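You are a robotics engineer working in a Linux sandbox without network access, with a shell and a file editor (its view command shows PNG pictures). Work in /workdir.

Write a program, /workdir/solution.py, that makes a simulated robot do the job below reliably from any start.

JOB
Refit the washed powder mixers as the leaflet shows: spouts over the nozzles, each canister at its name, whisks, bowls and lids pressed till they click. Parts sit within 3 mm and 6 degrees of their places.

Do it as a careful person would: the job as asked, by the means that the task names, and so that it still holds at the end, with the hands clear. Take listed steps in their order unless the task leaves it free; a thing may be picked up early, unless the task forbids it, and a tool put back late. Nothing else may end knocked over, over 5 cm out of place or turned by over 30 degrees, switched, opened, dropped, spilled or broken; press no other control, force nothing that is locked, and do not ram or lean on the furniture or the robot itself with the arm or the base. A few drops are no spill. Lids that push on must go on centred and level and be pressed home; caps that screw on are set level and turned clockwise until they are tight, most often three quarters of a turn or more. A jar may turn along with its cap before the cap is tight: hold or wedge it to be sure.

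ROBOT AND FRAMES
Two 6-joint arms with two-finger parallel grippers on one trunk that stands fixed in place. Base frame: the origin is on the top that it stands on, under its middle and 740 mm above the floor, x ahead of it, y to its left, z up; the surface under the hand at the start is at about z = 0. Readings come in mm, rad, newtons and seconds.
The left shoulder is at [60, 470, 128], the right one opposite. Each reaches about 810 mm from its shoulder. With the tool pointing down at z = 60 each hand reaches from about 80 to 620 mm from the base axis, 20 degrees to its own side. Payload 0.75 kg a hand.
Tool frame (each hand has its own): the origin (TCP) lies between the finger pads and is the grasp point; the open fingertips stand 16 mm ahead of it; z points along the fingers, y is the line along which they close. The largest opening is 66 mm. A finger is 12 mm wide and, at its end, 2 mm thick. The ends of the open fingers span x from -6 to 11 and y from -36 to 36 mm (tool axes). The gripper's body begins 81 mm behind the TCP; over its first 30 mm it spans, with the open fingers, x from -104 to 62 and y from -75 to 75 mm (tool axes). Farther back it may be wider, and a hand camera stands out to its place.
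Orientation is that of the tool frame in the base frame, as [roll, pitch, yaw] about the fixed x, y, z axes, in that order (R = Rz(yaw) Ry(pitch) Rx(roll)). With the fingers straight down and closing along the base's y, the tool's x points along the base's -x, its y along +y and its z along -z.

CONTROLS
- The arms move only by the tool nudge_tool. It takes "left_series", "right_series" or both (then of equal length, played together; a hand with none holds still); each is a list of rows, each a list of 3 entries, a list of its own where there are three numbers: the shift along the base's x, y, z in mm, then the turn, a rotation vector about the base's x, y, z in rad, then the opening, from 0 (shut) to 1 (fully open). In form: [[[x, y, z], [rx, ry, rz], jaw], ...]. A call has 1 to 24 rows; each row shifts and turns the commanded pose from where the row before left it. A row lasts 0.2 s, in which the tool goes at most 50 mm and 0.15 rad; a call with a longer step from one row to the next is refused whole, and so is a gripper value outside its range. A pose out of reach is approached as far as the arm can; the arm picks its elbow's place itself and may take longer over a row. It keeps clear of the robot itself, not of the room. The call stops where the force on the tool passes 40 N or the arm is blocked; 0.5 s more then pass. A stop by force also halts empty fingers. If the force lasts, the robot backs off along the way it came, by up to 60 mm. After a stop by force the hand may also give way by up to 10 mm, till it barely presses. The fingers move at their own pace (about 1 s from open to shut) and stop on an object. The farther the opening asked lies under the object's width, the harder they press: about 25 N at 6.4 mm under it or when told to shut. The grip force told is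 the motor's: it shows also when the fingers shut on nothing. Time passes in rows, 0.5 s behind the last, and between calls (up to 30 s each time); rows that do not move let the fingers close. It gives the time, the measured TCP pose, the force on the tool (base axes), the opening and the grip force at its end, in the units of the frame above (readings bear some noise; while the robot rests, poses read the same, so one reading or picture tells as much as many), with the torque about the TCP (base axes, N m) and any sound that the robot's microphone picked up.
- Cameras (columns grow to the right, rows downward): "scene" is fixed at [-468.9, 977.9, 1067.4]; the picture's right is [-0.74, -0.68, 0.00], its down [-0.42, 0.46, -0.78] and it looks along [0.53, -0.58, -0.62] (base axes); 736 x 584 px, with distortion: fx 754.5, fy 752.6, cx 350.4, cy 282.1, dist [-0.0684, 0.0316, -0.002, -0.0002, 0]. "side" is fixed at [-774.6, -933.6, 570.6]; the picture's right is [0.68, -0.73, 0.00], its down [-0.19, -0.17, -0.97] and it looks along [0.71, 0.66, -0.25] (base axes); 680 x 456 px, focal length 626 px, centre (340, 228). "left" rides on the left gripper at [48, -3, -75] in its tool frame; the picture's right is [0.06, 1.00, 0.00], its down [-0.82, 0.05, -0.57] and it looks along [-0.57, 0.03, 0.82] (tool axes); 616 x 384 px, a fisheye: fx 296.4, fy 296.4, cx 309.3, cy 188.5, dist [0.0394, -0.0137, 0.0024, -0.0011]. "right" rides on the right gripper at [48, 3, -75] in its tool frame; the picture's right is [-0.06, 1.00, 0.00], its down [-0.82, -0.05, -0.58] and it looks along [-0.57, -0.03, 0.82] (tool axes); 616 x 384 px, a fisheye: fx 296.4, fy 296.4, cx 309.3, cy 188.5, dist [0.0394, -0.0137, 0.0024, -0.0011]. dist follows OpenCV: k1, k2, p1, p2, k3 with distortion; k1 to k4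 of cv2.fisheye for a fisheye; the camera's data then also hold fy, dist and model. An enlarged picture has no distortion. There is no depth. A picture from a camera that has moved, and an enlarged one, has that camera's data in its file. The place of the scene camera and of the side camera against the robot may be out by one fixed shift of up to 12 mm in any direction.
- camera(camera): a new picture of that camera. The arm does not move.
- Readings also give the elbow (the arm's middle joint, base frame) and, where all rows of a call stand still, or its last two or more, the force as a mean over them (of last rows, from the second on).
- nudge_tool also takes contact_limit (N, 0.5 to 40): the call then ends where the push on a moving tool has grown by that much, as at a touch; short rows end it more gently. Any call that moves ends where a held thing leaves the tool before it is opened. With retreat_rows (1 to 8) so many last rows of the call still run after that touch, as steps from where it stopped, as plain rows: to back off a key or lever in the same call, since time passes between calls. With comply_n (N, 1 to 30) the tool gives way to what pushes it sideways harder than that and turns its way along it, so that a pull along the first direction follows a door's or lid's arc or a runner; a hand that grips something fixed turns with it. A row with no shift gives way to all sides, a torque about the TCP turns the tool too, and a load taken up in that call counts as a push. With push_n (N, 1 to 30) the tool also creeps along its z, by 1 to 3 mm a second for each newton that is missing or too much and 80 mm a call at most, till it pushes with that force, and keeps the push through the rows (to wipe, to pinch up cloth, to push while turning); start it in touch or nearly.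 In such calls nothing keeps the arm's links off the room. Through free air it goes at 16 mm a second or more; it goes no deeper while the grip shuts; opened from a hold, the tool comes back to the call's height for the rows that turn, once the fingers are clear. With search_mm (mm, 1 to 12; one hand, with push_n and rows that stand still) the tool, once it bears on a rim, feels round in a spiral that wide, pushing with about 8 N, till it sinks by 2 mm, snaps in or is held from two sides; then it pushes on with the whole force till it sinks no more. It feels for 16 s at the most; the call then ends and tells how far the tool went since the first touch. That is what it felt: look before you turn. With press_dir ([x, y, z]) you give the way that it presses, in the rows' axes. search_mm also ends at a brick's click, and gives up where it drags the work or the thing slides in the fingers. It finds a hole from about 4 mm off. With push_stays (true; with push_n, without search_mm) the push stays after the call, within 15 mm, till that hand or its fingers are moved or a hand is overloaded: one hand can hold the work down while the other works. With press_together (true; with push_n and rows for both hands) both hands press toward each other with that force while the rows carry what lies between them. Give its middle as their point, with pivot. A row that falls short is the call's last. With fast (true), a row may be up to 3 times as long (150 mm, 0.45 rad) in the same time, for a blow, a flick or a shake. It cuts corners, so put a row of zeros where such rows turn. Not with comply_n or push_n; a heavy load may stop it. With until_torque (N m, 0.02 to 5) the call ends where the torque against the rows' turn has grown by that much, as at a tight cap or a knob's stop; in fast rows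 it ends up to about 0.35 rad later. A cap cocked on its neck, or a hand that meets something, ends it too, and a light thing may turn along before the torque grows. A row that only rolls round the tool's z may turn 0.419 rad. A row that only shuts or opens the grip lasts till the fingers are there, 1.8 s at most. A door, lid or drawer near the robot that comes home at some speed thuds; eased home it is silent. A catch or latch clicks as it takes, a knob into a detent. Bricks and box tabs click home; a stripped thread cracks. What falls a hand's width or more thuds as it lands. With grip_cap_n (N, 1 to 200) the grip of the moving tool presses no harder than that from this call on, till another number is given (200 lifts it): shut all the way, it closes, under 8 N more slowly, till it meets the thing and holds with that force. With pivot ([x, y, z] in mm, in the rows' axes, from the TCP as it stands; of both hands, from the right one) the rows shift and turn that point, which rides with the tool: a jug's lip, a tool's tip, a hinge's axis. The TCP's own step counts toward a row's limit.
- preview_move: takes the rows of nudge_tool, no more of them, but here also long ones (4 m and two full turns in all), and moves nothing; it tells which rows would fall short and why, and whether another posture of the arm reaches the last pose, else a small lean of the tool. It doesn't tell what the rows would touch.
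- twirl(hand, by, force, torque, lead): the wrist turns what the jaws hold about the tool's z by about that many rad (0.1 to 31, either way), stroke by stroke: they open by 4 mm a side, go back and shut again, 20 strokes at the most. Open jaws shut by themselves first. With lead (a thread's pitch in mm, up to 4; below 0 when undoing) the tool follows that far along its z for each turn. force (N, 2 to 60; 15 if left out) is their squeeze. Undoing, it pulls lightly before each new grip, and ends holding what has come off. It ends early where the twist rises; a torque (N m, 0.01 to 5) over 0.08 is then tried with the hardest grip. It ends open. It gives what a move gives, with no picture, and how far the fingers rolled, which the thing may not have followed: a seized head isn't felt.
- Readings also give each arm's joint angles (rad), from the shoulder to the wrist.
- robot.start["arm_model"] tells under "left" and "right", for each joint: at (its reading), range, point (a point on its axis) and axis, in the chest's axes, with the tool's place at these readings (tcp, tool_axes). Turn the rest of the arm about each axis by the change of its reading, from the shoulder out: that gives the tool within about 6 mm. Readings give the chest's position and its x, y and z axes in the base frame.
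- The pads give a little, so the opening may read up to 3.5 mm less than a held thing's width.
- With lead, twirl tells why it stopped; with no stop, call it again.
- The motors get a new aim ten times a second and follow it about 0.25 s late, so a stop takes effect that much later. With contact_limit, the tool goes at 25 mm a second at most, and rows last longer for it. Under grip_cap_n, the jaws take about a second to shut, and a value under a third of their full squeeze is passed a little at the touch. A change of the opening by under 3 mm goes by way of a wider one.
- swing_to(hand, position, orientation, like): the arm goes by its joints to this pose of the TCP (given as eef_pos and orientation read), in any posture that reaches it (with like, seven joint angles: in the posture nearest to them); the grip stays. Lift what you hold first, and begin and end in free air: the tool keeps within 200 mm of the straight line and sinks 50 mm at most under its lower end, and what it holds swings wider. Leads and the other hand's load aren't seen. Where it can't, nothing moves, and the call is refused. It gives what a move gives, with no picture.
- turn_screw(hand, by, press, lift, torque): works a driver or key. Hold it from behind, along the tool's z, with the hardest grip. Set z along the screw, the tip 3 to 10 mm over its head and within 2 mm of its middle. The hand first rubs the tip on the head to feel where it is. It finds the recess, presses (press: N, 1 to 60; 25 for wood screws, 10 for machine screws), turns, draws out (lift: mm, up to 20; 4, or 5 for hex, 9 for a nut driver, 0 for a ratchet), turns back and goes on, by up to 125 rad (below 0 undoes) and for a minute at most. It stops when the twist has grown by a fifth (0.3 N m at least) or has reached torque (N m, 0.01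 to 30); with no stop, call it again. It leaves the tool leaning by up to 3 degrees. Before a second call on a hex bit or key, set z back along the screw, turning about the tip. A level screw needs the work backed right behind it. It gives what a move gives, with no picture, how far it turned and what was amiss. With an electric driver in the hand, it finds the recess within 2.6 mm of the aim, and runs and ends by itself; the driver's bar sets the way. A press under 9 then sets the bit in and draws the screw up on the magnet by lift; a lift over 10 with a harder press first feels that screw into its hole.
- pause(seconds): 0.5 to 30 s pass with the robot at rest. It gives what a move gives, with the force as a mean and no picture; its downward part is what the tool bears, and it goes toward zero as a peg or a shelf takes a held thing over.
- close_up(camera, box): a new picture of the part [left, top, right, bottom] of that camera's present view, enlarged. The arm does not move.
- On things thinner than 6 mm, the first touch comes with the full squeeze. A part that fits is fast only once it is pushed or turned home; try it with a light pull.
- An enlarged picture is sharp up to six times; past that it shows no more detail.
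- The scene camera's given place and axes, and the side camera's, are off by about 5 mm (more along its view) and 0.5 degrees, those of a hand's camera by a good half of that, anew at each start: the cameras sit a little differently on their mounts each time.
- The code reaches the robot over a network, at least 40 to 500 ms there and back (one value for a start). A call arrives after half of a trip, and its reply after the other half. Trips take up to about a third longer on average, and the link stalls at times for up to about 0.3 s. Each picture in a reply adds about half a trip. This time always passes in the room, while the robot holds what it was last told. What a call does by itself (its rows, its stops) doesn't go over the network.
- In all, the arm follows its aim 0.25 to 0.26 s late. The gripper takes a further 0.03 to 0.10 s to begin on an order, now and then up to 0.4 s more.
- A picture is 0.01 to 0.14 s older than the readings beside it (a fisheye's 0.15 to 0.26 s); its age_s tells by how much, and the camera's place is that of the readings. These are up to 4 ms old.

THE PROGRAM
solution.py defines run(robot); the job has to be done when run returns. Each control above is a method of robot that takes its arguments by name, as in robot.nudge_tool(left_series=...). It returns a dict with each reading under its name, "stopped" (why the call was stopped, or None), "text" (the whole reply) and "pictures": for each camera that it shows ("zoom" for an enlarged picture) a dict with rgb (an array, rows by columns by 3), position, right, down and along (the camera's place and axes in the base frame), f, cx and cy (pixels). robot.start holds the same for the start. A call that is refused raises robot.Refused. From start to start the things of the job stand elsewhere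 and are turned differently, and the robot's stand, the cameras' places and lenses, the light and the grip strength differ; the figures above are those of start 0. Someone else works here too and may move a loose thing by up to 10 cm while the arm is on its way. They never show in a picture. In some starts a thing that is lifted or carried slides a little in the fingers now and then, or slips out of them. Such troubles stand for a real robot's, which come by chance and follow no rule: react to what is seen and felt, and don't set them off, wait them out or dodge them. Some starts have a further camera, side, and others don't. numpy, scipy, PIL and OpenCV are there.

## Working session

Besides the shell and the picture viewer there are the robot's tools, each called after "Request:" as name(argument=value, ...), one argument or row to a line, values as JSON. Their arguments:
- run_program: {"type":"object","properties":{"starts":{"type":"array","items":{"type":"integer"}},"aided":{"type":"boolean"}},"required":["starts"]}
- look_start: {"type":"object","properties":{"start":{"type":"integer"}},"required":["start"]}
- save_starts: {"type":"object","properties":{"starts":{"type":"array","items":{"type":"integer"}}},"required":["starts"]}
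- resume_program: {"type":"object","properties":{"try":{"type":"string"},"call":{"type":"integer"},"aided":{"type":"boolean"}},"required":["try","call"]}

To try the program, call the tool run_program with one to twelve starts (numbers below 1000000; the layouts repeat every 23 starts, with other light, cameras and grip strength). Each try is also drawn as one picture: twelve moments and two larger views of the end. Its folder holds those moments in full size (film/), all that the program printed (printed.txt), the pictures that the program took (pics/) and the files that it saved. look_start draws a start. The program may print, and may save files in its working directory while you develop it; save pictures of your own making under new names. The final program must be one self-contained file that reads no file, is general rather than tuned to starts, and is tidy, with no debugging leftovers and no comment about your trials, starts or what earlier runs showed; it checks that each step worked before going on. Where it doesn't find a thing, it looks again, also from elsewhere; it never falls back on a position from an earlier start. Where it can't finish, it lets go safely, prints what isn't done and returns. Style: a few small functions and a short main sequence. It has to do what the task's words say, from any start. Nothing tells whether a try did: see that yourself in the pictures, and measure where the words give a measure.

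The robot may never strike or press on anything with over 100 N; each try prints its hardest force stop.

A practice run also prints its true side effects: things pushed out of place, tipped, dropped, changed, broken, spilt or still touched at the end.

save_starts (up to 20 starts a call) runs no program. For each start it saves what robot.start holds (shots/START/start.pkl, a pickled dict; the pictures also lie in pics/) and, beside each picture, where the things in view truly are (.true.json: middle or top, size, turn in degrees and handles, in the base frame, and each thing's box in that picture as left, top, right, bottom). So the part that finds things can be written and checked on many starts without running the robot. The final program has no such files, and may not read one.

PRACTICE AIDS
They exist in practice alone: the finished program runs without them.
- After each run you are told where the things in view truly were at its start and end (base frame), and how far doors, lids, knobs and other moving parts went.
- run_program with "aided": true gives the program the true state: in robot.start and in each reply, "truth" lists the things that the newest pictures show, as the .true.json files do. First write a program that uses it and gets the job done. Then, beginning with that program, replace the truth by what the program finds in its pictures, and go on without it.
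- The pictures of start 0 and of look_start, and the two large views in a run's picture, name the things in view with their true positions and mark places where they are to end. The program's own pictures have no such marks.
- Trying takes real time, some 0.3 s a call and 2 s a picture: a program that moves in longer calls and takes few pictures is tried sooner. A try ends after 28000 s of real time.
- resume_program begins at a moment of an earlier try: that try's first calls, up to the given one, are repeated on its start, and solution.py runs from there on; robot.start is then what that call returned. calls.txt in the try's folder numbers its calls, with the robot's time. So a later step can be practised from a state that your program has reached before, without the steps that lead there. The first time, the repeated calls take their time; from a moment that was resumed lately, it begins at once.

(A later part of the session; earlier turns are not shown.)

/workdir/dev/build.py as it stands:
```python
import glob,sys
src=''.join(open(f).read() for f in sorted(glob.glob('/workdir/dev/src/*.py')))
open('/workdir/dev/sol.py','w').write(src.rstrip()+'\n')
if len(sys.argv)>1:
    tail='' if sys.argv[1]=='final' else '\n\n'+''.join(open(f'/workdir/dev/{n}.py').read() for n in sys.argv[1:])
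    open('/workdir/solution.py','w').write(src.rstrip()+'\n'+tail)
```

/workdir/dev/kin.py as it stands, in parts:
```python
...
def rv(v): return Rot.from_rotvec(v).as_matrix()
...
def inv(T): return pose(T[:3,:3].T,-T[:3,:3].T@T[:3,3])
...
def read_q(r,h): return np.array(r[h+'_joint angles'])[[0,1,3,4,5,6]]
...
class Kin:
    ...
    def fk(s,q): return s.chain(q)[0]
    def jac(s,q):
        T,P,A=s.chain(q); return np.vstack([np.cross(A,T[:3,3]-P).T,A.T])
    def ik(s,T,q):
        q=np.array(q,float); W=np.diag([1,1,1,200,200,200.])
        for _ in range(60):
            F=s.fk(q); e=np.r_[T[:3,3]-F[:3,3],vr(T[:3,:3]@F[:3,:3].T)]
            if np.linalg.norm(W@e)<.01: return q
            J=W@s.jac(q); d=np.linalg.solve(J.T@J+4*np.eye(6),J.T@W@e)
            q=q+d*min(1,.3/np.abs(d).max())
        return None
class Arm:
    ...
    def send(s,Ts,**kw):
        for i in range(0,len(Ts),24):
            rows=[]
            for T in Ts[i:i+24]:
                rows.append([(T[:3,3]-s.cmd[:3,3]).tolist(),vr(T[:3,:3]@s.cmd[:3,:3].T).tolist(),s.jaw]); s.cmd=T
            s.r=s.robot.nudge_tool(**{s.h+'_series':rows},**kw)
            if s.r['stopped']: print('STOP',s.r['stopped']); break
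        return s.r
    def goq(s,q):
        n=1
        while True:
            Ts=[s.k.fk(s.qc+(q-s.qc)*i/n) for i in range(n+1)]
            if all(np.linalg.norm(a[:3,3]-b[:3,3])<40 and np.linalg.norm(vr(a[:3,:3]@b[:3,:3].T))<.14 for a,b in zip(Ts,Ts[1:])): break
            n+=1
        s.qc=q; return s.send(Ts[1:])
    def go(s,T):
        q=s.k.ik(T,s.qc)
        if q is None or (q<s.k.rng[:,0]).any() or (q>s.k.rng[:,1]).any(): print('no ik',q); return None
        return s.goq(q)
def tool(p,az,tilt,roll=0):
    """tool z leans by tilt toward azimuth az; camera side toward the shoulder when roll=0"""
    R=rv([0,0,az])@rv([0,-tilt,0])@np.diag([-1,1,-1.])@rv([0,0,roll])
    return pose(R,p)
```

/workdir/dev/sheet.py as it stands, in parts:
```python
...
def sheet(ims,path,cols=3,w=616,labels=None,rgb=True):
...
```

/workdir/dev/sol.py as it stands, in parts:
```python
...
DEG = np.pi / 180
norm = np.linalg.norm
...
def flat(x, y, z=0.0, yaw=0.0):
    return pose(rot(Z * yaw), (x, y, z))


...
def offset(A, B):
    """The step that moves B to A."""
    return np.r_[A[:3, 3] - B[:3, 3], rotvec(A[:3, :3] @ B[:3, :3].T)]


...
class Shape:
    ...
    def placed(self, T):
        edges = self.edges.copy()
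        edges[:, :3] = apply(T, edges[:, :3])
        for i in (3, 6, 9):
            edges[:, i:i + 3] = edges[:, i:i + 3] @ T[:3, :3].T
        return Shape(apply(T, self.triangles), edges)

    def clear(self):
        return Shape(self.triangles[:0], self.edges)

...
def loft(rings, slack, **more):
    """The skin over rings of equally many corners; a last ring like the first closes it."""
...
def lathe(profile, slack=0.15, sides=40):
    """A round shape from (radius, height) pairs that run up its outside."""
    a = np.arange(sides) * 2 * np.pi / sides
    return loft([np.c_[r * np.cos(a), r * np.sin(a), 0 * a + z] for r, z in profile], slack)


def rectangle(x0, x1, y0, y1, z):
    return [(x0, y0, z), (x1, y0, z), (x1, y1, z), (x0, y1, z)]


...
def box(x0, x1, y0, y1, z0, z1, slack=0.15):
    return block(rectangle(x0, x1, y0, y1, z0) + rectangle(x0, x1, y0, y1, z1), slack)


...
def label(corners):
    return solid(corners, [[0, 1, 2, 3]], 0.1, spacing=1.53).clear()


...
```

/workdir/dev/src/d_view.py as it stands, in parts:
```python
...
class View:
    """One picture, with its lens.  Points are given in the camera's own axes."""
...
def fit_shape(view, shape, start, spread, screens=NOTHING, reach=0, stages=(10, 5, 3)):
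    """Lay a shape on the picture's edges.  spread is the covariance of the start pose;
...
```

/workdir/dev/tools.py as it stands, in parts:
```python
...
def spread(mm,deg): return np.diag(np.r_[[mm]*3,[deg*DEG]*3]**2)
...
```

View /workdir/pics/a.png

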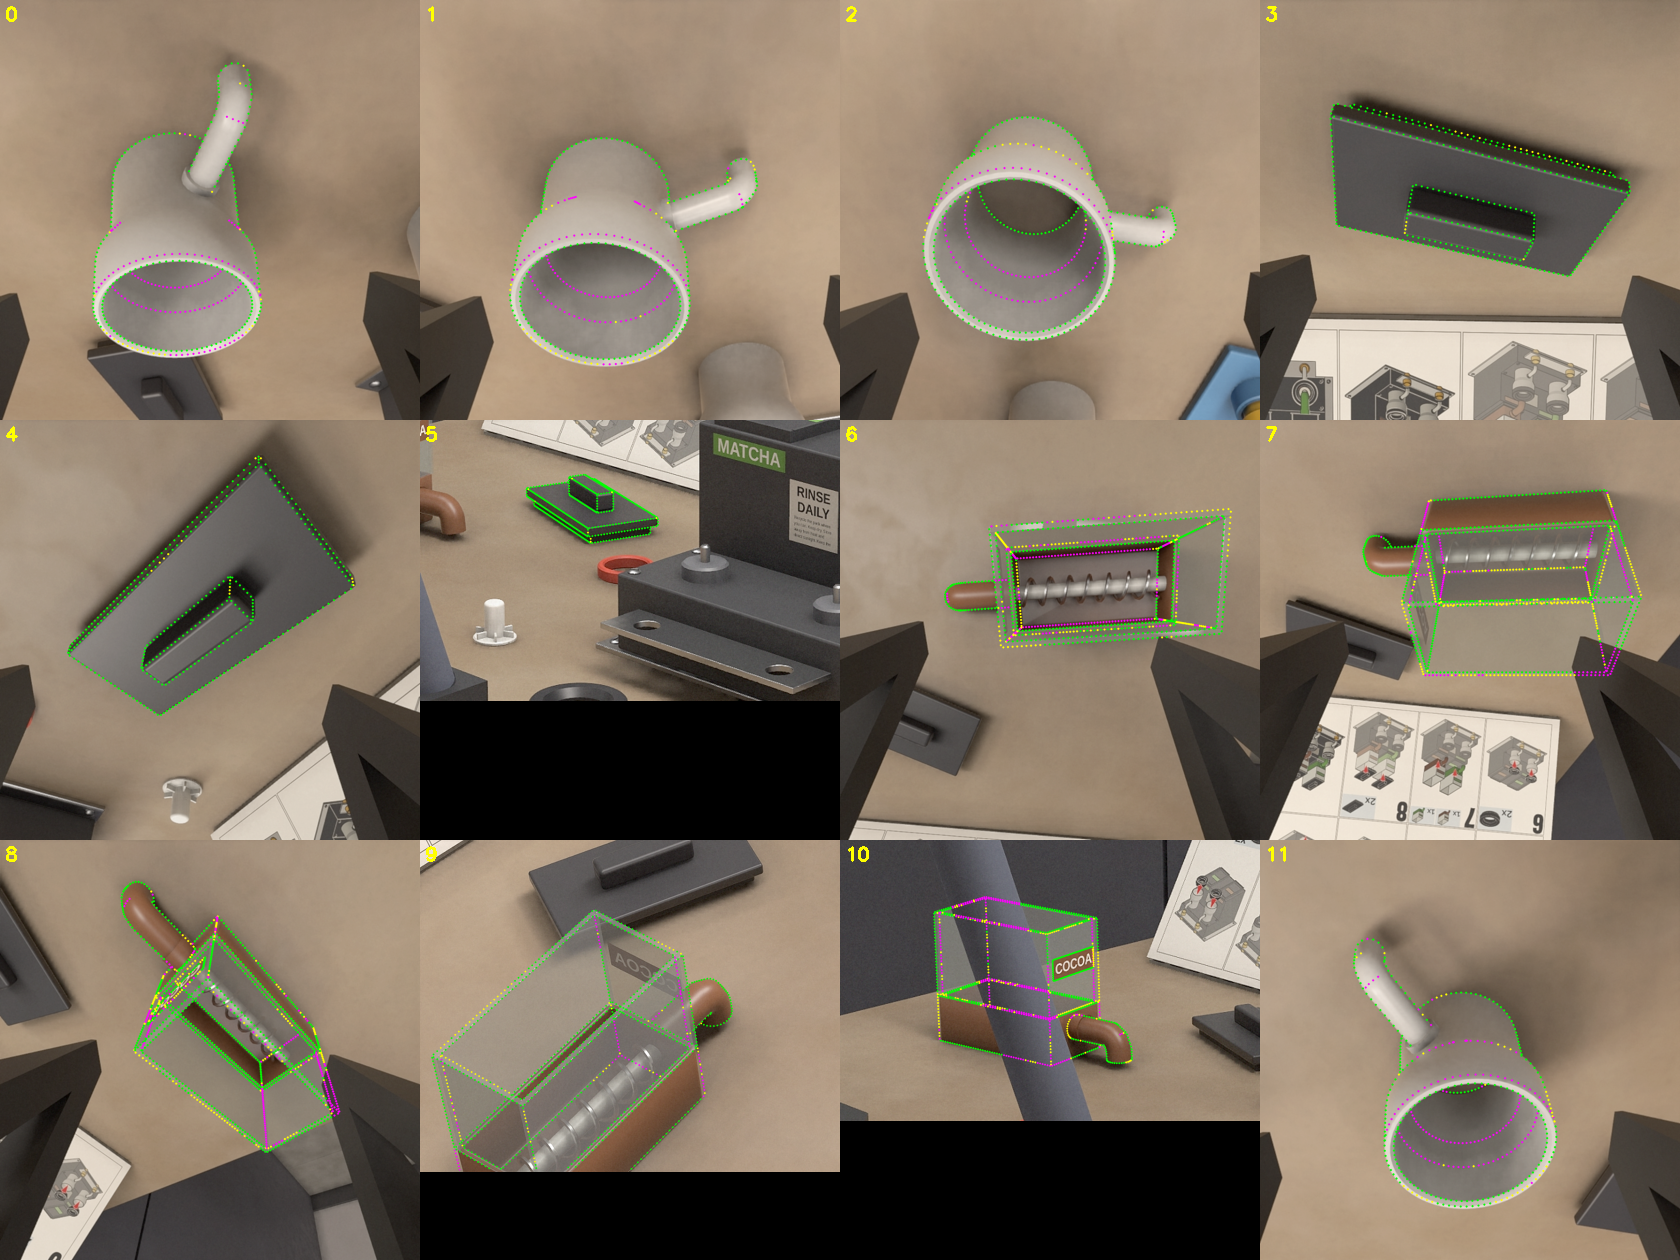

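View /workdir/pics/b.png

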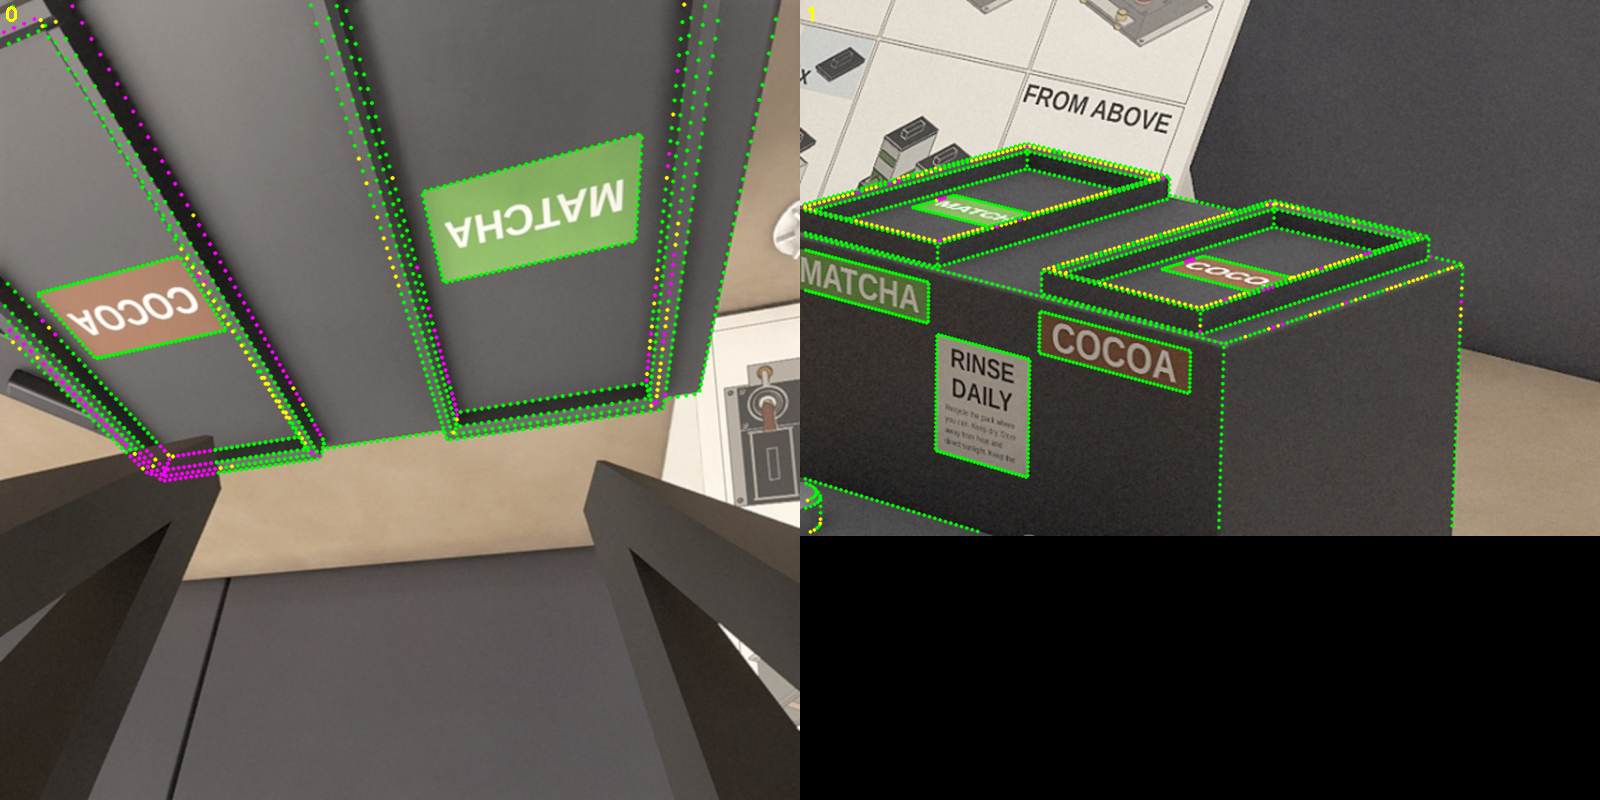

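```bash
cd /workdir
cat > solution.py <<'E'
import sys; sys.path.insert(0,'/workdir/dev')
from kin import *
import sol
def run(robot):
    L=Arm(robot,'left'); R=Arm(robot,'right'); log=[]; d=np.radians; rng=np.random.default_rng(int(robot.start['left_eef_pos'][0]))
    def rec(a,tag,box=None,cam=None):
        e=dict(tag=tag,h=a.h,r={k:v for k,v in a.r.items() if k!='pictures'},qc=a.qc.copy())
        if box=='full': e['zoom']=robot.camera(camera=cam or a.h)['pictures'][cam or a.h]
        elif box: e['zoom']=robot.close_up(camera=cam or a.h,box=box)['pictures']['zoom']
        log.append(e)
    L.go(tool([300,400,300],0,0)); R.go(tool([300,-400,300],0,0))
    R.go(tool([400,-620,200],0,0))
    for j in (1,.75,.5,.25,.08,0):
        R.jaw=j; R.send([R.cmd]*3); rec(R,'finger',[160,84,460,384])
    R.jaw=1; R.go(tool([300,-400,300],0,0))
    L.go(tool([300,100,230],d(-40),d(20))); q0=L.qc.copy()
    for k in list(range(1,13))+list(range(11,-13,-1))+list(range(-11,1)):
        L.goq(q0+k*.004); rec(L,'friction')
    for a,s in ((L,1),(R,-1)):
        n=0
        while n<26:
            p=np.array([rng.uniform(130,480),s*rng.uniform(-30,330),rng.uniform(200,310)])
            to=np.array([340,0])-p[:2]; az=np.arctan2(to[1],to[0])+rng.uniform(-.4,.4)
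            if np.linalg.norm(to)<90: az=rng.uniform(-1.5,1.5)
            el=np.arctan2(np.linalg.norm(to)+48,p[2]+75-80); t=np.clip(el-d(35)+rng.uniform(-.2,.2),-.2,.7)
            T=tool(p,az,t); T[:3,:3]=T[:3,:3]@rv([rng.uniform(-.3,.3),0,0])
            q=a.k.ik(T,a.qc)
            if q is None or (q<a.k.rng[:,0]+.1).any() or (q>a.k.rng[:,1]-.1).any() or q[2]<.3 or q[4]<.4 or abs(q[3])>1.3: continue
            if min(a.k.fk(a.qc+(q-a.qc)*u)[2,3] for u in np.linspace(0,1,9))<195: continue
            a.goq(q); a.r=robot.pause(seconds=.5); rec(a,'calib','full'); n+=1
        a.go(tool([300,s*400,300],0,0))
    pickle.dump((robot.start['arm_model'],log),open('log.pkl','wb'))
E
```

```text
(no output)
```

Request:
run_program(
  starts=[5,8],
)

```text
start 5: the program ran to its end; ended at 334 s after 223 calls; force stops 0; side effects: none; picture: runs/007_start5/film.png
truly, at the start (base frame, mm): bowl seal middle [318.0, 231.0, 5.0], turned 41.0 degrees; drink nozzle middle [198.0, -115.0, 17.0], turned -137.0 degrees; steam trap middle [408.0, 214.0, 10.0], turned -113.0 degrees; matcha canister middle [362.0, -488.0, 50.0], turned -164.0 degrees; bowl seal middle [495.0, 343.0, 5.0], turned -144.0 degrees; drink nozzle middle [66.0, -88.0, 17.0], turned -29.0 degrees; steam trap middle [579.0, -44.0, 10.0], turned 169.0 degrees; cocoa canister middle [448.0, 465.0, 50.0], turned 113.0 degrees; whisk wheel middle [192.0, 68.0, 13.0], turned 3.0 degrees; mixer bowl middle [369.0, -192.0, 31.0], turned -76.0 degrees; canister lid middle [583.0, -155.0, 14.0], turned -170.0 degrees; whisk wheel middle [186.0, 135.0, 13.0], turned 142.0 degrees; mixer bowl middle [357.0, -303.0, 31.0], turned -72.0 degrees; canister lid middle [510.0, 145.0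, 14.0], turned -160.0 degrees; nozzle stand middle [255.0, -215.0, 11.0], turned -90.0 degrees
truly, at the end (base frame, mm): bowl seal middle [318.0, 231.0, 5.0], turned 41.0 degrees; drink nozzle middle [198.0, -115.0, 17.0], turned -137.0 degrees; steam trap middle [408.0, 214.0, 10.0], turned -113.0 degrees; matcha canister middle [362.0, -488.0, 50.0], turned -164.0 degrees; bowl seal middle [495.0, 343.0, 5.0], turned -144.0 degrees; drink nozzle middle [66.0, -88.0, 17.0], turned -29.0 degrees; steam trap middle [579.0, -44.0, 10.0], turned 169.0 degrees; cocoa canister middle [448.0, 465.0, 50.0], turned 113.0 degrees; whisk wheel middle [192.0, 68.0, 13.0], turned 3.0 degrees; mixer bowl middle [369.0, -192.0, 31.0], turned -76.0 degrees; canister lid middle [583.0, -155.0, 14.0], turned -170.0 degrees; whisk wheel middle [186.0, 135.0, 13.0], turned 142.0 degrees; mixer bowl middle [357.0, -303.0, 31.0], turned -72.0 degrees; canister lid middle [510.0, 145.0, 14.0], turned -160.0 degrees; nozzle stand middle [255.0, -215.0, 11.0], turned -90.0 degrees; mixer leaflet middle [686.0, 328.0, 133.0], turned -91.0 degrees

start 8: the program ran to its end; ended at 321 s after 223 calls; force stops 0; side effects: none; picture: runs/007_start8/film.png
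truly, at the start (base frame, mm): bowl seal middle [335.0, 375.0, 5.0], turned 35.0 degrees; drink nozzle middle [201.0, -85.0, 17.0], turned -171.0 degrees; steam trap middle [204.0, 80.0, 10.0], turned -175.0 degrees; matcha canister middle [394.0, -412.0, 50.0], turned 74.0 degrees; bowl seal middle [578.0, 67.0, 5.0], turned -177.0 degrees; drink nozzle middle [125.0, -209.0, 17.0], turned -148.0 degrees; steam trap middle [465.0, 383.0, 10.0], turned 3.0 degrees; cocoa canister middle [333.0, 456.0, 50.0], turned -92.0 degrees; whisk wheel middle [295.0, 165.0, 13.0], turned -164.0 degrees; mixer bowl middle [359.0, -174.0, 31.0], turned 179.0 degrees; canister lid middle [590.0, -43.0, 14.0], turned 34.0 degrees; whisk wheel middle [362.0, 228.0, 13.0], turned 137.0 degrees; mixer bowl middle [403.0, -301.0, 31.0], turned -96.0 degrees; canister lid middle [505.0, 239.0, 14.0], turned -1.0 degrees; nozzle stand middle [255.0, -215.0, 11.0], turned -90.0 degrees
truly, at the end (base frame, mm): bowl seal middle [335.0, 375.0, 5.0], turned 35.0 degrees; drink nozzle middle [201.0, -85.0, 17.0], turned -171.0 degrees; steam trap middle [204.0, 80.0, 10.0], turned -175.0 degrees; matcha canister middle [394.0, -412.0, 50.0], turned 74.0 degrees; bowl seal middle [578.0, 67.0, 5.0], turned -177.0 degrees; drink nozzle middle [125.0, -209.0, 17.0], turned -148.0 degrees; steam trap middle [465.0, 383.0, 10.0], turned 3.0 degrees; cocoa canister middle [333.0, 456.0, 50.0], turned -92.0 degrees; whisk wheel middle [295.0, 165.0, 13.0], turned -164.0 degrees; mixer bowl middle [359.0, -174.0, 31.0], turned 179.0 degrees; canister lid middle [590.0, -43.0, 14.0], turned 34.0 degrees; whisk wheel middle [362.0, 228.0, 13.0], turned 137.0 degrees; mixer bowl middle [403.0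, -301.0, 31.0], turned -96.0 degrees; canister lid middle [505.0, 239.0, 14.0], turned -1.0 degrees; nozzle stand middle [255.0, -215.0, 11.0], turned -90.0 degrees; mixer leaflet middle [661.0, 340.0, 133.0], turned -91.0 degrees
```

```bash
cd /workdir; cat > /tmp/t.py <<'E'
import sys; sys.path.insert(0,'dev')
from tools import *; import kin
np.set_printoptions(precision=1,suppress=True,linewidth=200)
am,L=pickle.load(open('runs/007_start5/log.pkl','rb')); k=kin.Kin(dict(arm_model=am),'left')
F=[l for l in L if l['tag']=='friction']; q0=F[-1]['qc']
for l in F[::2]:
    q=kin.read_q(l['r'],'left'); J=k.jac(q); J[:3]/=1000
    tau=J.T@np.r_[l['r']['left_contact_force'],l['r']['left_moment']]
    print('%4.0f'%((l['qc']-q0)[0]*1000),(q-q0)*1000,(l['qc']-q)*1000,np.round(tau*10,1))
F=[l for l in L if l['tag']=='finger']
print([l['r']['right_finger_gap'] for l in F],[l['r']['right_grip_force'] for l in F],{k:v for k,v in F[0]['zoom'].items() if k!='rgb'})
g=lambda im:(255*(im/255.)**.6).astype(np.uint8)
sheet([g(F[i]['zoom']['rgb']) for i in (0,2,4)],'pics/a.png')
E
python3 /tmp/t.py
```

```text
   4 [ 7.5 -7.3 29.9 -1.1 -3.1 11. ] [ -3.5  11.3 -25.9   5.1   7.1  -7. ] [-0.4  5.4 17.1  0.3  9.6 -0.4]
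  12 [10.5  4.7 29.9  4.9 10.9 13. ] [  1.5   7.3 -17.9   7.1   1.1  -1. ] [-3.   3.3 11.7 -1.4  7.  -0.6]
  20 [14.5 13.7 32.9 14.9 15.9 18. ] [  5.5   6.3 -12.9   5.1   4.1   2. ] [-1.4 -3.5  0.9 -1.5  2.1 -0.8]
  28 [28.5 16.7 37.9 18.9 20.9 34. ] [-0.5 11.3 -9.9  9.1  7.1 -6. ] [-3.2 -6.9 -8.6 -2.  -2.4 -0.4]
  36 [37.5 30.7 41.9 26.9 31.9 41. ] [-1.5  5.3 -5.9  9.1  4.1 -5. ] [ 1.2 -6.1 -5.1  0.2 -1.2 -0.5]
  44 [40.5 34.7 51.9 37.9 34.9 44. ] [ 3.5  9.3 -7.9  6.1  9.1 -0. ] [-2.7 -8.6 -7.4 -1.9 -1.4 -0.7]
  44 [45.5 42.7 53.9 42.9 45.9 49. ] [-1.5  1.3 -9.9  1.1 -1.9 -5. ] [-2.1 -1.2  9.6 -0.5  7.1 -0.1]
  36 [45.5 42.7 51.9 31.9 36.9 49. ] [ -9.5  -6.7 -15.9   4.1  -0.9 -13. ] [1.9 4.1 7.3 1.7 3.9 0.9]
  28 [35.5 41.7 46.9 25.9 24.9 37. ] [ -7.5 -13.7 -18.9   2.1   3.1  -9. ] [ 0.9  8.2  0.8  1.1 -3.   0.9]
  20 [26.5 37.7 39.9 16.9 19.9 27. ] [ -6.5 -17.7 -19.9   3.1   0.1  -7. ] [ 0.3 10.8  5.6  0.4 -0.7  0. ]
  12 [21.5 22.7 32.9  7.9  6.9 18. ] [ -9.5 -10.7 -20.9   4.1   5.1  -6. ] [ 0.3  5.2 -3.3  0.6 -4.1  0.4]
   4 [10.5 15.7 32.9  0.9 -3.1  7. ] [ -6.5 -11.7 -28.9   3.1   7.1  -3. ] [ 1.5 11.7  9.8  1.6  2.1  0.7]
  -4 [  5.5   8.7  18.9  -8.1 -10.1   1. ] [ -9.5 -12.7 -22.9   4.1   6.1  -5. ] [-2.3  8.2  3.2  0.1 -1.   0.9]
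 -12 [ -1.5   2.7  11.9 -20.1 -15.1  -3. ] [-10.5 -14.7 -23.9   8.1   3.1  -9. ] [ 1.4 14.5 12.4  2.3  2.4 -0. ]
 -20 [-11.5  -5.3   2.9 -22.1 -20.1 -13. ] [ -8.5 -14.7 -22.9   2.1   0.1  -7. ] [ 0.6 10.7  6.7  1.9  0.2  0.9]
 -28 [-20.5 -11.3  -7.1 -29.1 -29.1 -24. ] [ -7.5 -16.7 -20.9   1.1   1.1  -4. ] [ 1.8 14.5 12.9  2.1  2.7  0.5]
 -36 [-29.5 -23.3 -12.1 -34.1 -41.1 -33. ] [ -6.5 -12.7 -23.9  -1.9   5.1  -3. ] [ 2.1  7.   2.8  1.8 -0.5  0.9]
 -44 [-39.5 -23.3 -30.1 -46.1 -41.1 -36. ] [ -4.5 -20.7 -13.9   2.1  -2.9  -8. ] [ 0.9 11.3  9.3  1.5  2.4  0.5]
 -44 [-41.5 -28.3 -33.1 -51.1 -48.1 -38. ] [ -2.5 -15.7 -10.9   7.1   4.1  -6. ] [ 0.3  4.4 -4.6 -0.  -5.7 -0.2]
 -36 [-37.5 -28.3 -32.1 -43.1 -45.1 -33. ] [ 1.5 -7.7 -3.9  7.1  9.1 -3. ] [ -8.3  -5.1 -15.9  -4.5  -9.3   0. ]
 -28 [-25.5 -28.3 -18.1 -37.1 -40.1 -22. ] [-2.5  0.3 -9.9  9.1 12.1 -6. ] [ -1.5  -6.5 -15.5  -1.6  -8.6  -0.1]
 -20 [-20.5 -26.3 -12.1 -29.1 -29.1 -17. ] [ 0.5  6.3 -7.9  9.1  9.1 -3. ] [ -4.5 -10.6  -7.9  -3.1  -0.6  -0.8]
 -12 [-13.5 -18.3  -7.1 -20.1 -15.1  -6. ] [ 1.5  6.3 -4.9  8.1  3.1 -6. ] [ -2.2 -10.7 -10.2  -2.6  -3.   -0.8]
  -4 [  0.5 -12.3   4.9 -15.1 -12.1   6. ] [ -4.5   8.3  -8.9  11.1   8.1 -10. ] [ 3.3 -7.5 -8.1  0.9 -3.1  0.1]
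[66.0, 50.0, 32.8, 16.0, 6.0, 0.0] [0.0, 0.0, 0.0, 0.0, 0.0, 26.2] {'position': array([ 349.3, -618.7,  273.4]), 'right': array([0.1, 1. , 0. ]), 'down': array([ 0.8, -0.1,  0.6]), 'along': array([ 0.6, -0. , -0.8]), 'f': 477.4, 'cx': 306.1, 'cy': 202.1, 'age_s': 0.163}
```

View /workdir/pics/a.png

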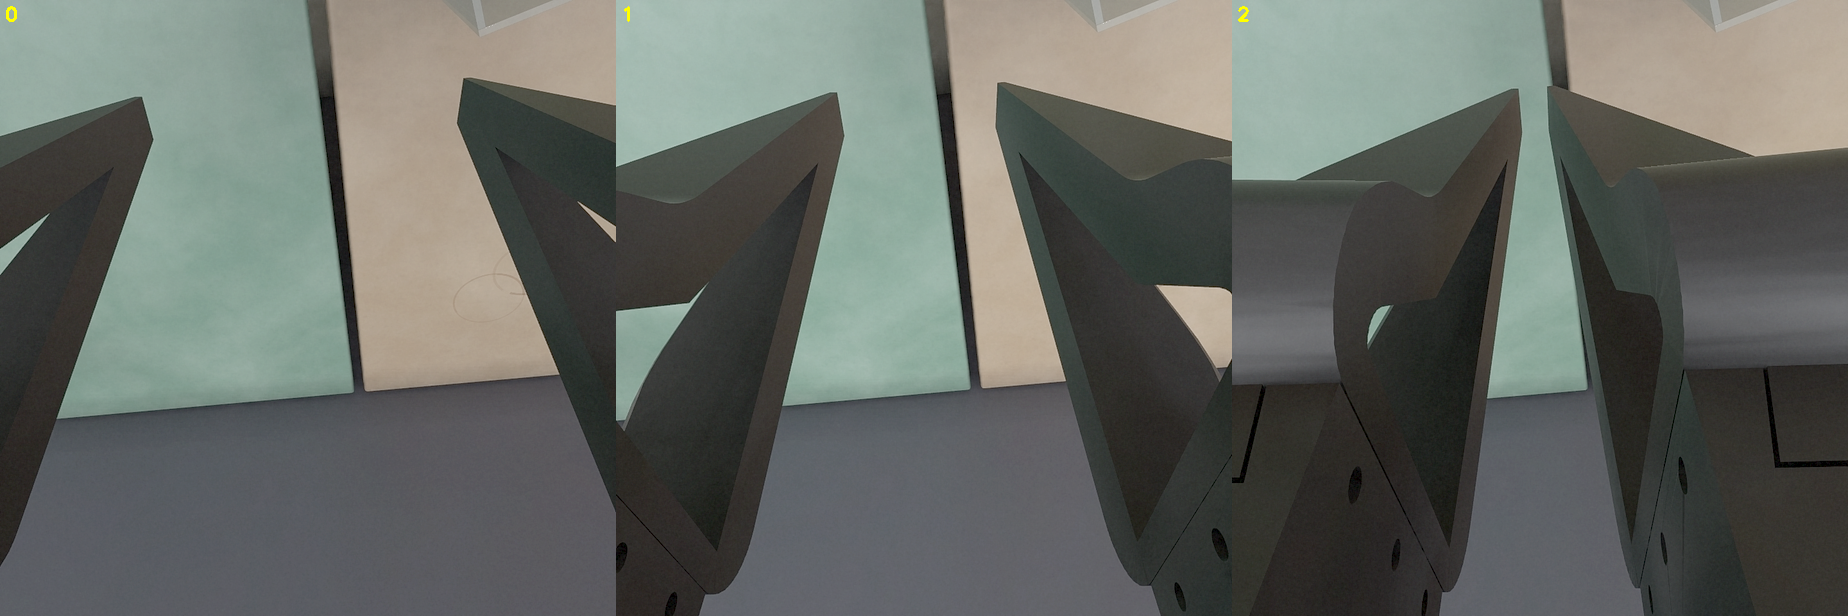

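```bash
cd /workdir; cat > dev/src/c_models.py <<'E'
# ---------------------------------------------------- the machine and parts
# The machine's origin lies on the table between its two bosses, x toward its tower.

LANES = (55.0, -55.0)
DECK, BRACKET, TOWER = 54.6, 35.8, 140.0
HOLE_X, BAY_X = -52.0, 102.0


def machine_shape():
    shape = (box(-34.3, 39.6, -99.2, 99.2, 3.1, DECK, 0.7) + box(39.6, 165.2, -99.2, 99.2, 3.1, TOWER, 0.7)
             + box(-67.8, -34.3, -79.6, 79.6, BRACKET - 4, BRACKET, 0.2) + box(-36.5, 168, -117.4, 117.4, 0.6, 3.1, 0.6)
             + label([(39.6, 20.1, 77.9), (39.6, -20.1, 77.9), (39.6, -20.1, 118), (39.6, 20.1, 118)]))
    lane = (lathe([(14.8, DECK), (14.8, 63.2), (13.5, 64.9), (0, 64.9)], 0.3)
            + lathe([(2.9, 64.9), (2.9, 74.8), (1.9, 75.8), (0, 75.8)], 0.3, 12)
            + lathe([(8.47, BRACKET), (8.45, BRACKET)]).clear().placed(flat(HOLE_X, 0))
            + loft([rectangle(42.1 + i, 161.7 - i, i - 32.6, 32.6 - i, z)
                    for i, z in ((0, TOWER), (0, 147.9), (2.4, 147.9), (4, 146.3), (4, TOWER))], 0.3, spacing=4.1)
            + label(rectangle(91, 113.1, -23.1, 23.1, TOWER))
            + label([(39.6, 31, 121), (39.6, -31, 121), (39.6, -31, 135), (39.6, 31, 135)]))
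    return sum((lane.placed(flat(0, y)) for y in LANES), shape)


MACHINE = machine_shape()


E
python3 dev/build.py; cat > dev/calib.py <<'E'
from tools import *; import kin
AM=pickle.load(open('dev/allmach.pkl','rb')); out={}
for s in (5,8):
    am,L=pickle.load(open(f'runs/007_start{s}/log.pkl','rb')); M=flat(*np.mean(AM[s],0)[:2]); out[s]=[]
    for l in L:
        if l['tag']!='calib': continue
        v=View(l['zoom']); T0=inv(v.stated)@M
        # prior: rotation about the camera
        A=np.eye(6); t=T0[:3,3]; A[:3,3:]=-np.cross(np.eye(3),t)
        f=fit_shape(v,MACHINE,T0,A@spread(8,3)@A.T,reach=35,stages=(12,6,3,3))
        out[s].append(dict(h=l['h'],r=l['r'],qc=l['qc'],stated=v.stated,T=f.T,W=f.weight,support=f.support,count=f.count))
        e=offset(M@inv(f.T),v.stated); print(s,l['h'][0],'%.2f'%f.support,e[:3],e[3:]/DEG) if len(out[s])%6==0 or f.support<.6 else 0
    out[s]=(am,out[s])
pickle.dump(out,open('dev/calib.pkl','wb'))
E
python3 dev/calib.py
cat > solution.py <<'E'
import sys; sys.path.insert(0,'/workdir/dev')
from kin import *
np.set_printoptions(precision=1,suppress=True,linewidth=200)
def run(robot):
    L=Arm(robot,'left'); R=Arm(robot,'right'); d=np.radians
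    R.go(tool([300,-400,300],0,0)); L.go(tool([250,100,200],d(-50),d(20))); q0=L.qc.copy()
    def show(t):
        q=read_q(L.r,'left'); J=L.k.jac(q); J[:3]/=1000
        print(t,'%.1f'%L.r['time'],(L.qc-q0)*1000,(q-q0)*1000,np.array(L.r['left_eef_pos'])-L.cmd[:3,3],10*J.T@np.r_[L.r['left_contact_force'],L.r['left_moment']])
    show('m')
    for i in range(3): L.r=robot.pause(seconds=.5); show('p')
    for i in range(3): L.send([L.cmd]); show('z')
    for j in (0,1):
        for i in range(10):
            q=L.qc.copy(); q[j]+=.003; L.goq(q); show('m')
            if i%3==0: L.r=robot.pause(seconds=.5); show('p')
    for i in range(2):
        L.send([L.cmd]*8); show('z8')
E
```

```text
5 l 0.52 [ 0.01  2.97 -0.51] [-0.7   3.41 -0.2 ]
5 l 0.56 [ 4.71  6.   -0.42] [1.97 3.01 1.52]
5 l 0.61 [-1.44 -0.6   1.5 ] [-1.83  2.4  -0.61]
5 l 0.57 [7.63 6.66 3.71] [1.56 3.56 0.79]
5 l 0.59 [ 0.79  2.3  -0.87] [1.02 3.75 0.74]
5 l 0.47 [ 2.43  6.41 -2.69] [2.52 2.23 2.36]
5 l 0.66 [-0.46  0.05 -3.44] [-0.29  3.62  0.66]
5 l 0.55 [ 3.68  5.09 -0.3 ] [1.96 2.94 1.2 ]
5 l 0.66 [-3.14 -0.32 -1.81] [-0.41  3.51  0.55]
5 l 0.57 [ 1.85  3.04 -1.38] [0.17 3.74 0.32]
5 r 0.55 [-10.53   4.07   2.83] [ 1.3  -0.76 -3.71]
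5 r 0.63 [-10.82  -0.28   5.17] [ 1.31  0.34 -3.7 ]
5 r 0.71 [-8.71  2.31  6.19] [ 0.43  0.46 -3.87]
5 r 0.56 [-7.14  3.95  4.93] [ 1.28  0.12 -3.44]
5 r 0.74 [-9.56  2.96  3.3 ] [ 0.11 -0.28 -3.87]
5 r 0.58 [ 2.17 -1.63 10.71] [-0.08  1.31 -3.01]
5 r 0.66 [-9.7   3.62  6.55] [ 0.86  1.22 -3.59]
5 r 0.59 [-9.68  3.6   4.97] [ 1.03 -0.33 -3.74]
8 l 0.58 [ 0.31 -4.37  3.25] [ 4.05 -3.96 -3.37]
8 l 0.59 [ 4.9   1.78 -4.83] [ 3.23 -2.87 -2.81]
8 l 0.52 [ 7.5  -2.17 -5.38] [ 3.37 -2.43 -3.64]
8 l 0.41 [ 5.34 10.72 -5.77] [-0.74 -3.65 -4.23]
8 l 0.43 [16.01 12.24 -4.28] [ 2.25  0.88 -4.75]
8 l 0.41 [22.02  7.11 -4.02] [ 2.46  0.49 -3.03]
8 l 0.57 [ 2.02 -1.76 -2.62] [ 1.33 -3.91 -3.99]
8 l 0.54 [-0.93 -3.05 -3.89] [ 1.46 -3.48 -3.19]
8 l 0.47 [-4.08 -8.06  3.71] [ 4.72 -2.97 -0.53]
8 l 0.38 [ 5.12 -8.83  5.99] [ 2.13 -1.2  -1.1 ]
8 l 0.67 [ 2.89 -5.65 -0.8 ] [ 3.11 -4.06 -2.9 ]
8 r 0.44 [ 3.51 10.32  0.53] [-1.2  -0.34  1.45]
8 r 0.57 [4.41 5.64 3.71] [-0.8  -1.09  1.  ]
8 r 0.60 [3.44 3.28 4.78] [ 0.28 -1.16  0.98]
8 r 0.59 [5.1  5.2  2.19] [ 0.2  -1.25  1.13]
8 r 0.51 [14.47  5.53  8.62] [-1.65  0.8   1.4 ]
8 r 0.54 [-1.29  8.11  3.07] [-1.07 -0.66  0.28]
8 r 0.51 [-4.94  2.8   5.03] [-1.39 -0.63  0.23]
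8 r 0.63 [-1.04  7.34  1.99] [-0.95 -0.88  0.61]
```

Request:
run_program(
  starts=[5],
)

```text
start 5: the program ran to its end; ended at 54 s after 38 calls; force stops 0; side effects: none; picture: runs/008_start5/film.png
truly, at the start (base frame, mm): bowl seal middle [318.0, 231.0, 5.0], turned 41.0 degrees; drink nozzle middle [198.0, -115.0, 17.0], turned -137.0 degrees; steam trap middle [408.0, 214.0, 10.0], turned -113.0 degrees; matcha canister middle [362.0, -488.0, 50.0], turned -164.0 degrees; bowl seal middle [495.0, 343.0, 5.0], turned -144.0 degrees; drink nozzle middle [66.0, -88.0, 17.0], turned -29.0 degrees; steam trap middle [579.0, -44.0, 10.0], turned 169.0 degrees; cocoa canister middle [448.0, 465.0, 50.0], turned 113.0 degrees; whisk wheel middle [192.0, 68.0, 13.0], turned 3.0 degrees; mixer bowl middle [369.0, -192.0, 31.0], turned -76.0 degrees; canister lid middle [583.0, -155.0, 14.0], turned -170.0 degrees; whisk wheel middle [186.0, 135.0, 13.0], turned 142.0 degrees; mixer bowl middle [357.0, -303.0, 31.0], turned -72.0 degrees; canister lid middle [510.0, 145.0, 14.0], turned -160.0 degrees; nozzle stand middle [255.0, -215.0, 11.0], turned -90.0 degrees
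truly, at the end (base frame, mm): bowl seal middle [318.0, 231.0, 5.0], turned 41.0 degrees; drink nozzle middle [198.0, -115.0, 17.0], turned -137.0 degrees; steam trap middle [408.0, 214.0, 10.0], turned -113.0 degrees; matcha canister middle [362.0, -488.0, 50.0], turned -164.0 degrees; bowl seal middle [495.0, 343.0, 5.0], turned -144.0 degrees; drink nozzle middle [66.0, -88.0, 17.0], turned -29.0 degrees; steam trap middle [579.0, -44.0, 10.0], turned 169.0 degrees; cocoa canister middle [448.0, 465.0, 50.0], turned 113.0 degrees; whisk wheel middle [192.0, 68.0, 13.0], turned 3.0 degrees; mixer bowl middle [369.0, -192.0, 31.0], turned -76.0 degrees; canister lid middle [583.0, -155.0, 14.0], turned -170.0 degrees; whisk wheel middle [186.0, 135.0, 13.0], turned 142.0 degrees; mixer bowl middle [357.0, -303.0, 31.0], turned -72.0 degrees; canister lid middle [510.0, 145.0, 14.0], turned -160.0 degrees; nozzle stand middle [255.0, -215.0, 11.0], turned -90.0 degrees
.3 [21.  0.  0.  0.  0.  0.] [19.3 -0.8  8.9  0.3  1.1  4.6] [ 0.3  2.3 -2.9] [-2.  -2.8  7.4 -0.9  6.   0.1]
p 25.8 [21.  0.  0.  0.  0.  0.] [19.3  0.2  6.9  0.3  1.1  2.6] [ 0.3  2.1 -2.8] [-2.   1.2  9.6 -0.2  5.8  0.6]
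m 27.0 [24.  0.  0.  0.  0.  0.] [19.3  0.2  6.9  0.3  1.1  2.6] [ 1.4  2.6 -2.7] [ 0.6 -1.1  2.9  0.6  2.4  0.4]
m 28.2 [27.  0.  0.  0.  0.  0.] [21.3  0.2  6.9  0.3  1.1  4.6] [ 1.9  2.8 -2.6] [-2.  -1.2 -1.1 -0.3 -0.7  0.3]
m 29.4 [30.  0.  0.  0.  0.  0.] [24.3  0.2  6.9 -1.7 -3.9  4.6] [ 2.2  1.8 -2.6] [ -3.   -1.3 -11.4  -1.7  -6.8   0. ]
p 30.9 [30.  0.  0.  0.  0.  0.] [24.3  0.2  8.9 -3.7 -5.9  4.6] [ 1.7  1.7 -3. ] [ 1.9 -1.5 -4.8  0.8 -2.8  0.5]
m 32.0 [30.  3.  0.  0.  0.  0.] [24.3  0.2  8.9 -3.7 -5.9  4.6] [ 1.6  1.8 -1.8] [-3.5 -5.2 -9.1 -1.7 -3.5  0.3]
p 33.5 [30.  3.  0.  0.  0.  0.] [24.3  0.2 10.9 -3.7 -5.9  4.6] [ 1.5  2.2 -2.2] [-6.1 -7.4 -8.8 -2.3 -2.   0.5]
m 34.7 [30.  6.  0.  0.  0.  0.] [24.3  0.2 10.9 -1.7 -2.9  2.6] [ 1.2  3.  -1.3] [-0.9  0.5  7.   0.2  4.3  0.5]
m 35.9 [30.  9.  0.  0.  0.  0.] [26.3  2.2 10.9 -1.7 -2.9  2.6] [ 0.8  3.1 -0.4] [-2.6  1.7  7.6 -0.7  4.4  0.3]
m 37.0 [30. 12.  0.  0.  0.  0.] [26.3  2.2 10.9 -1.7 -3.9  2.6] [0.8 2.7 0.7] [-1.7 -0.   1.9 -0.3  2.   0.3]
p 38.5 [30. 12.  0.  0.  0.  0.] [26.3  4.2 10.9 -1.7 -5.9  2.6] [0.7 2.7 0.2] [-2.1 -6.5 -3.5 -0.8  1.   0.3]
m 39.7 [30. 15.  0.  0.  0.  0.] [26.3  7.2 10.9 -1.7 -5.9  0.6] [ 0.8  2.3 -0.5] [-1.6 -4.9  0.9 -0.1  2.6  0.8]
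m 40.9 [30. 18.  0.  0.  0.  0.] [26.3  9.2 10.9 -1.7 -7.9  0.6] [0.7 2.2 0.3] [-3.6 -3.3 -2.1 -1.6  0.9  0.3]
m 42.0 [30. 21.  0.  0.  0.  0.] [28.3 14.2 10.9 -3.7 -7.9  2.6] [ 0.9  2.2 -0.6] [-3.4 -2.5  3.1 -1.1  2.9 -0. ]
p 43.7 [30. 21.  0.  0.  0.  0.] [28.3 14.2 10.9 -3.7 -7.9  2.6] [ 0.8  2.1 -0.8] [ 0.9 -3.8  0.9  0.7  1.9 -0.3]
m 44.9 [30. 24.  0.  0.  0.  0.] [28.3 18.2 10.9 -3.7 -5.9  2.6] [ 0.7  2.6 -1.2] [-2.5 -2.7  1.6 -0.8  2.3  0.6]
m 46.0 [30. 27.  0.  0.  0.  0.] [28.3 18.2 10.9 -3.7 -5.9  2.6] [0.6 2.8 0. ] [-3.  -5.1  2.3 -1.1  3.9  0.3]
m 47.2 [30. 30.  0.  0.  0.  0.] [29.3 26.2 10.9 -4.7 -2.9  6.6] [ 0.1  2.5 -2.3] [-1.3  3.9 14.3  0.1  7.9 -0.5]
p 48.7 [30. 30.  0.  0.  0.  0.] [29.3 28.2 10.9 -4.7 -2.9  6.6] [ 0.   2.4 -2.3] [-2.4 -2.9  6.9 -0.7  5.8 -0.5]
z8 51.3 [30. 30.  0.  0.  0.  0.] [29.3 28.2 10.9 -4.7 -2.9  6.6] [-0.1  2.1 -2.2] [-5.7 -2.8  6.4 -1.9  5.5 -0.1]
z8 53.9 [30. 30.  0.  0.  0.  0.] [31.3 28.2  8.9 -4.7 -2.9  6.6] [-0.1  1.9 -2.4] [-5.2 -2.7  5.9 -2.2  5.1 -0.4]
```

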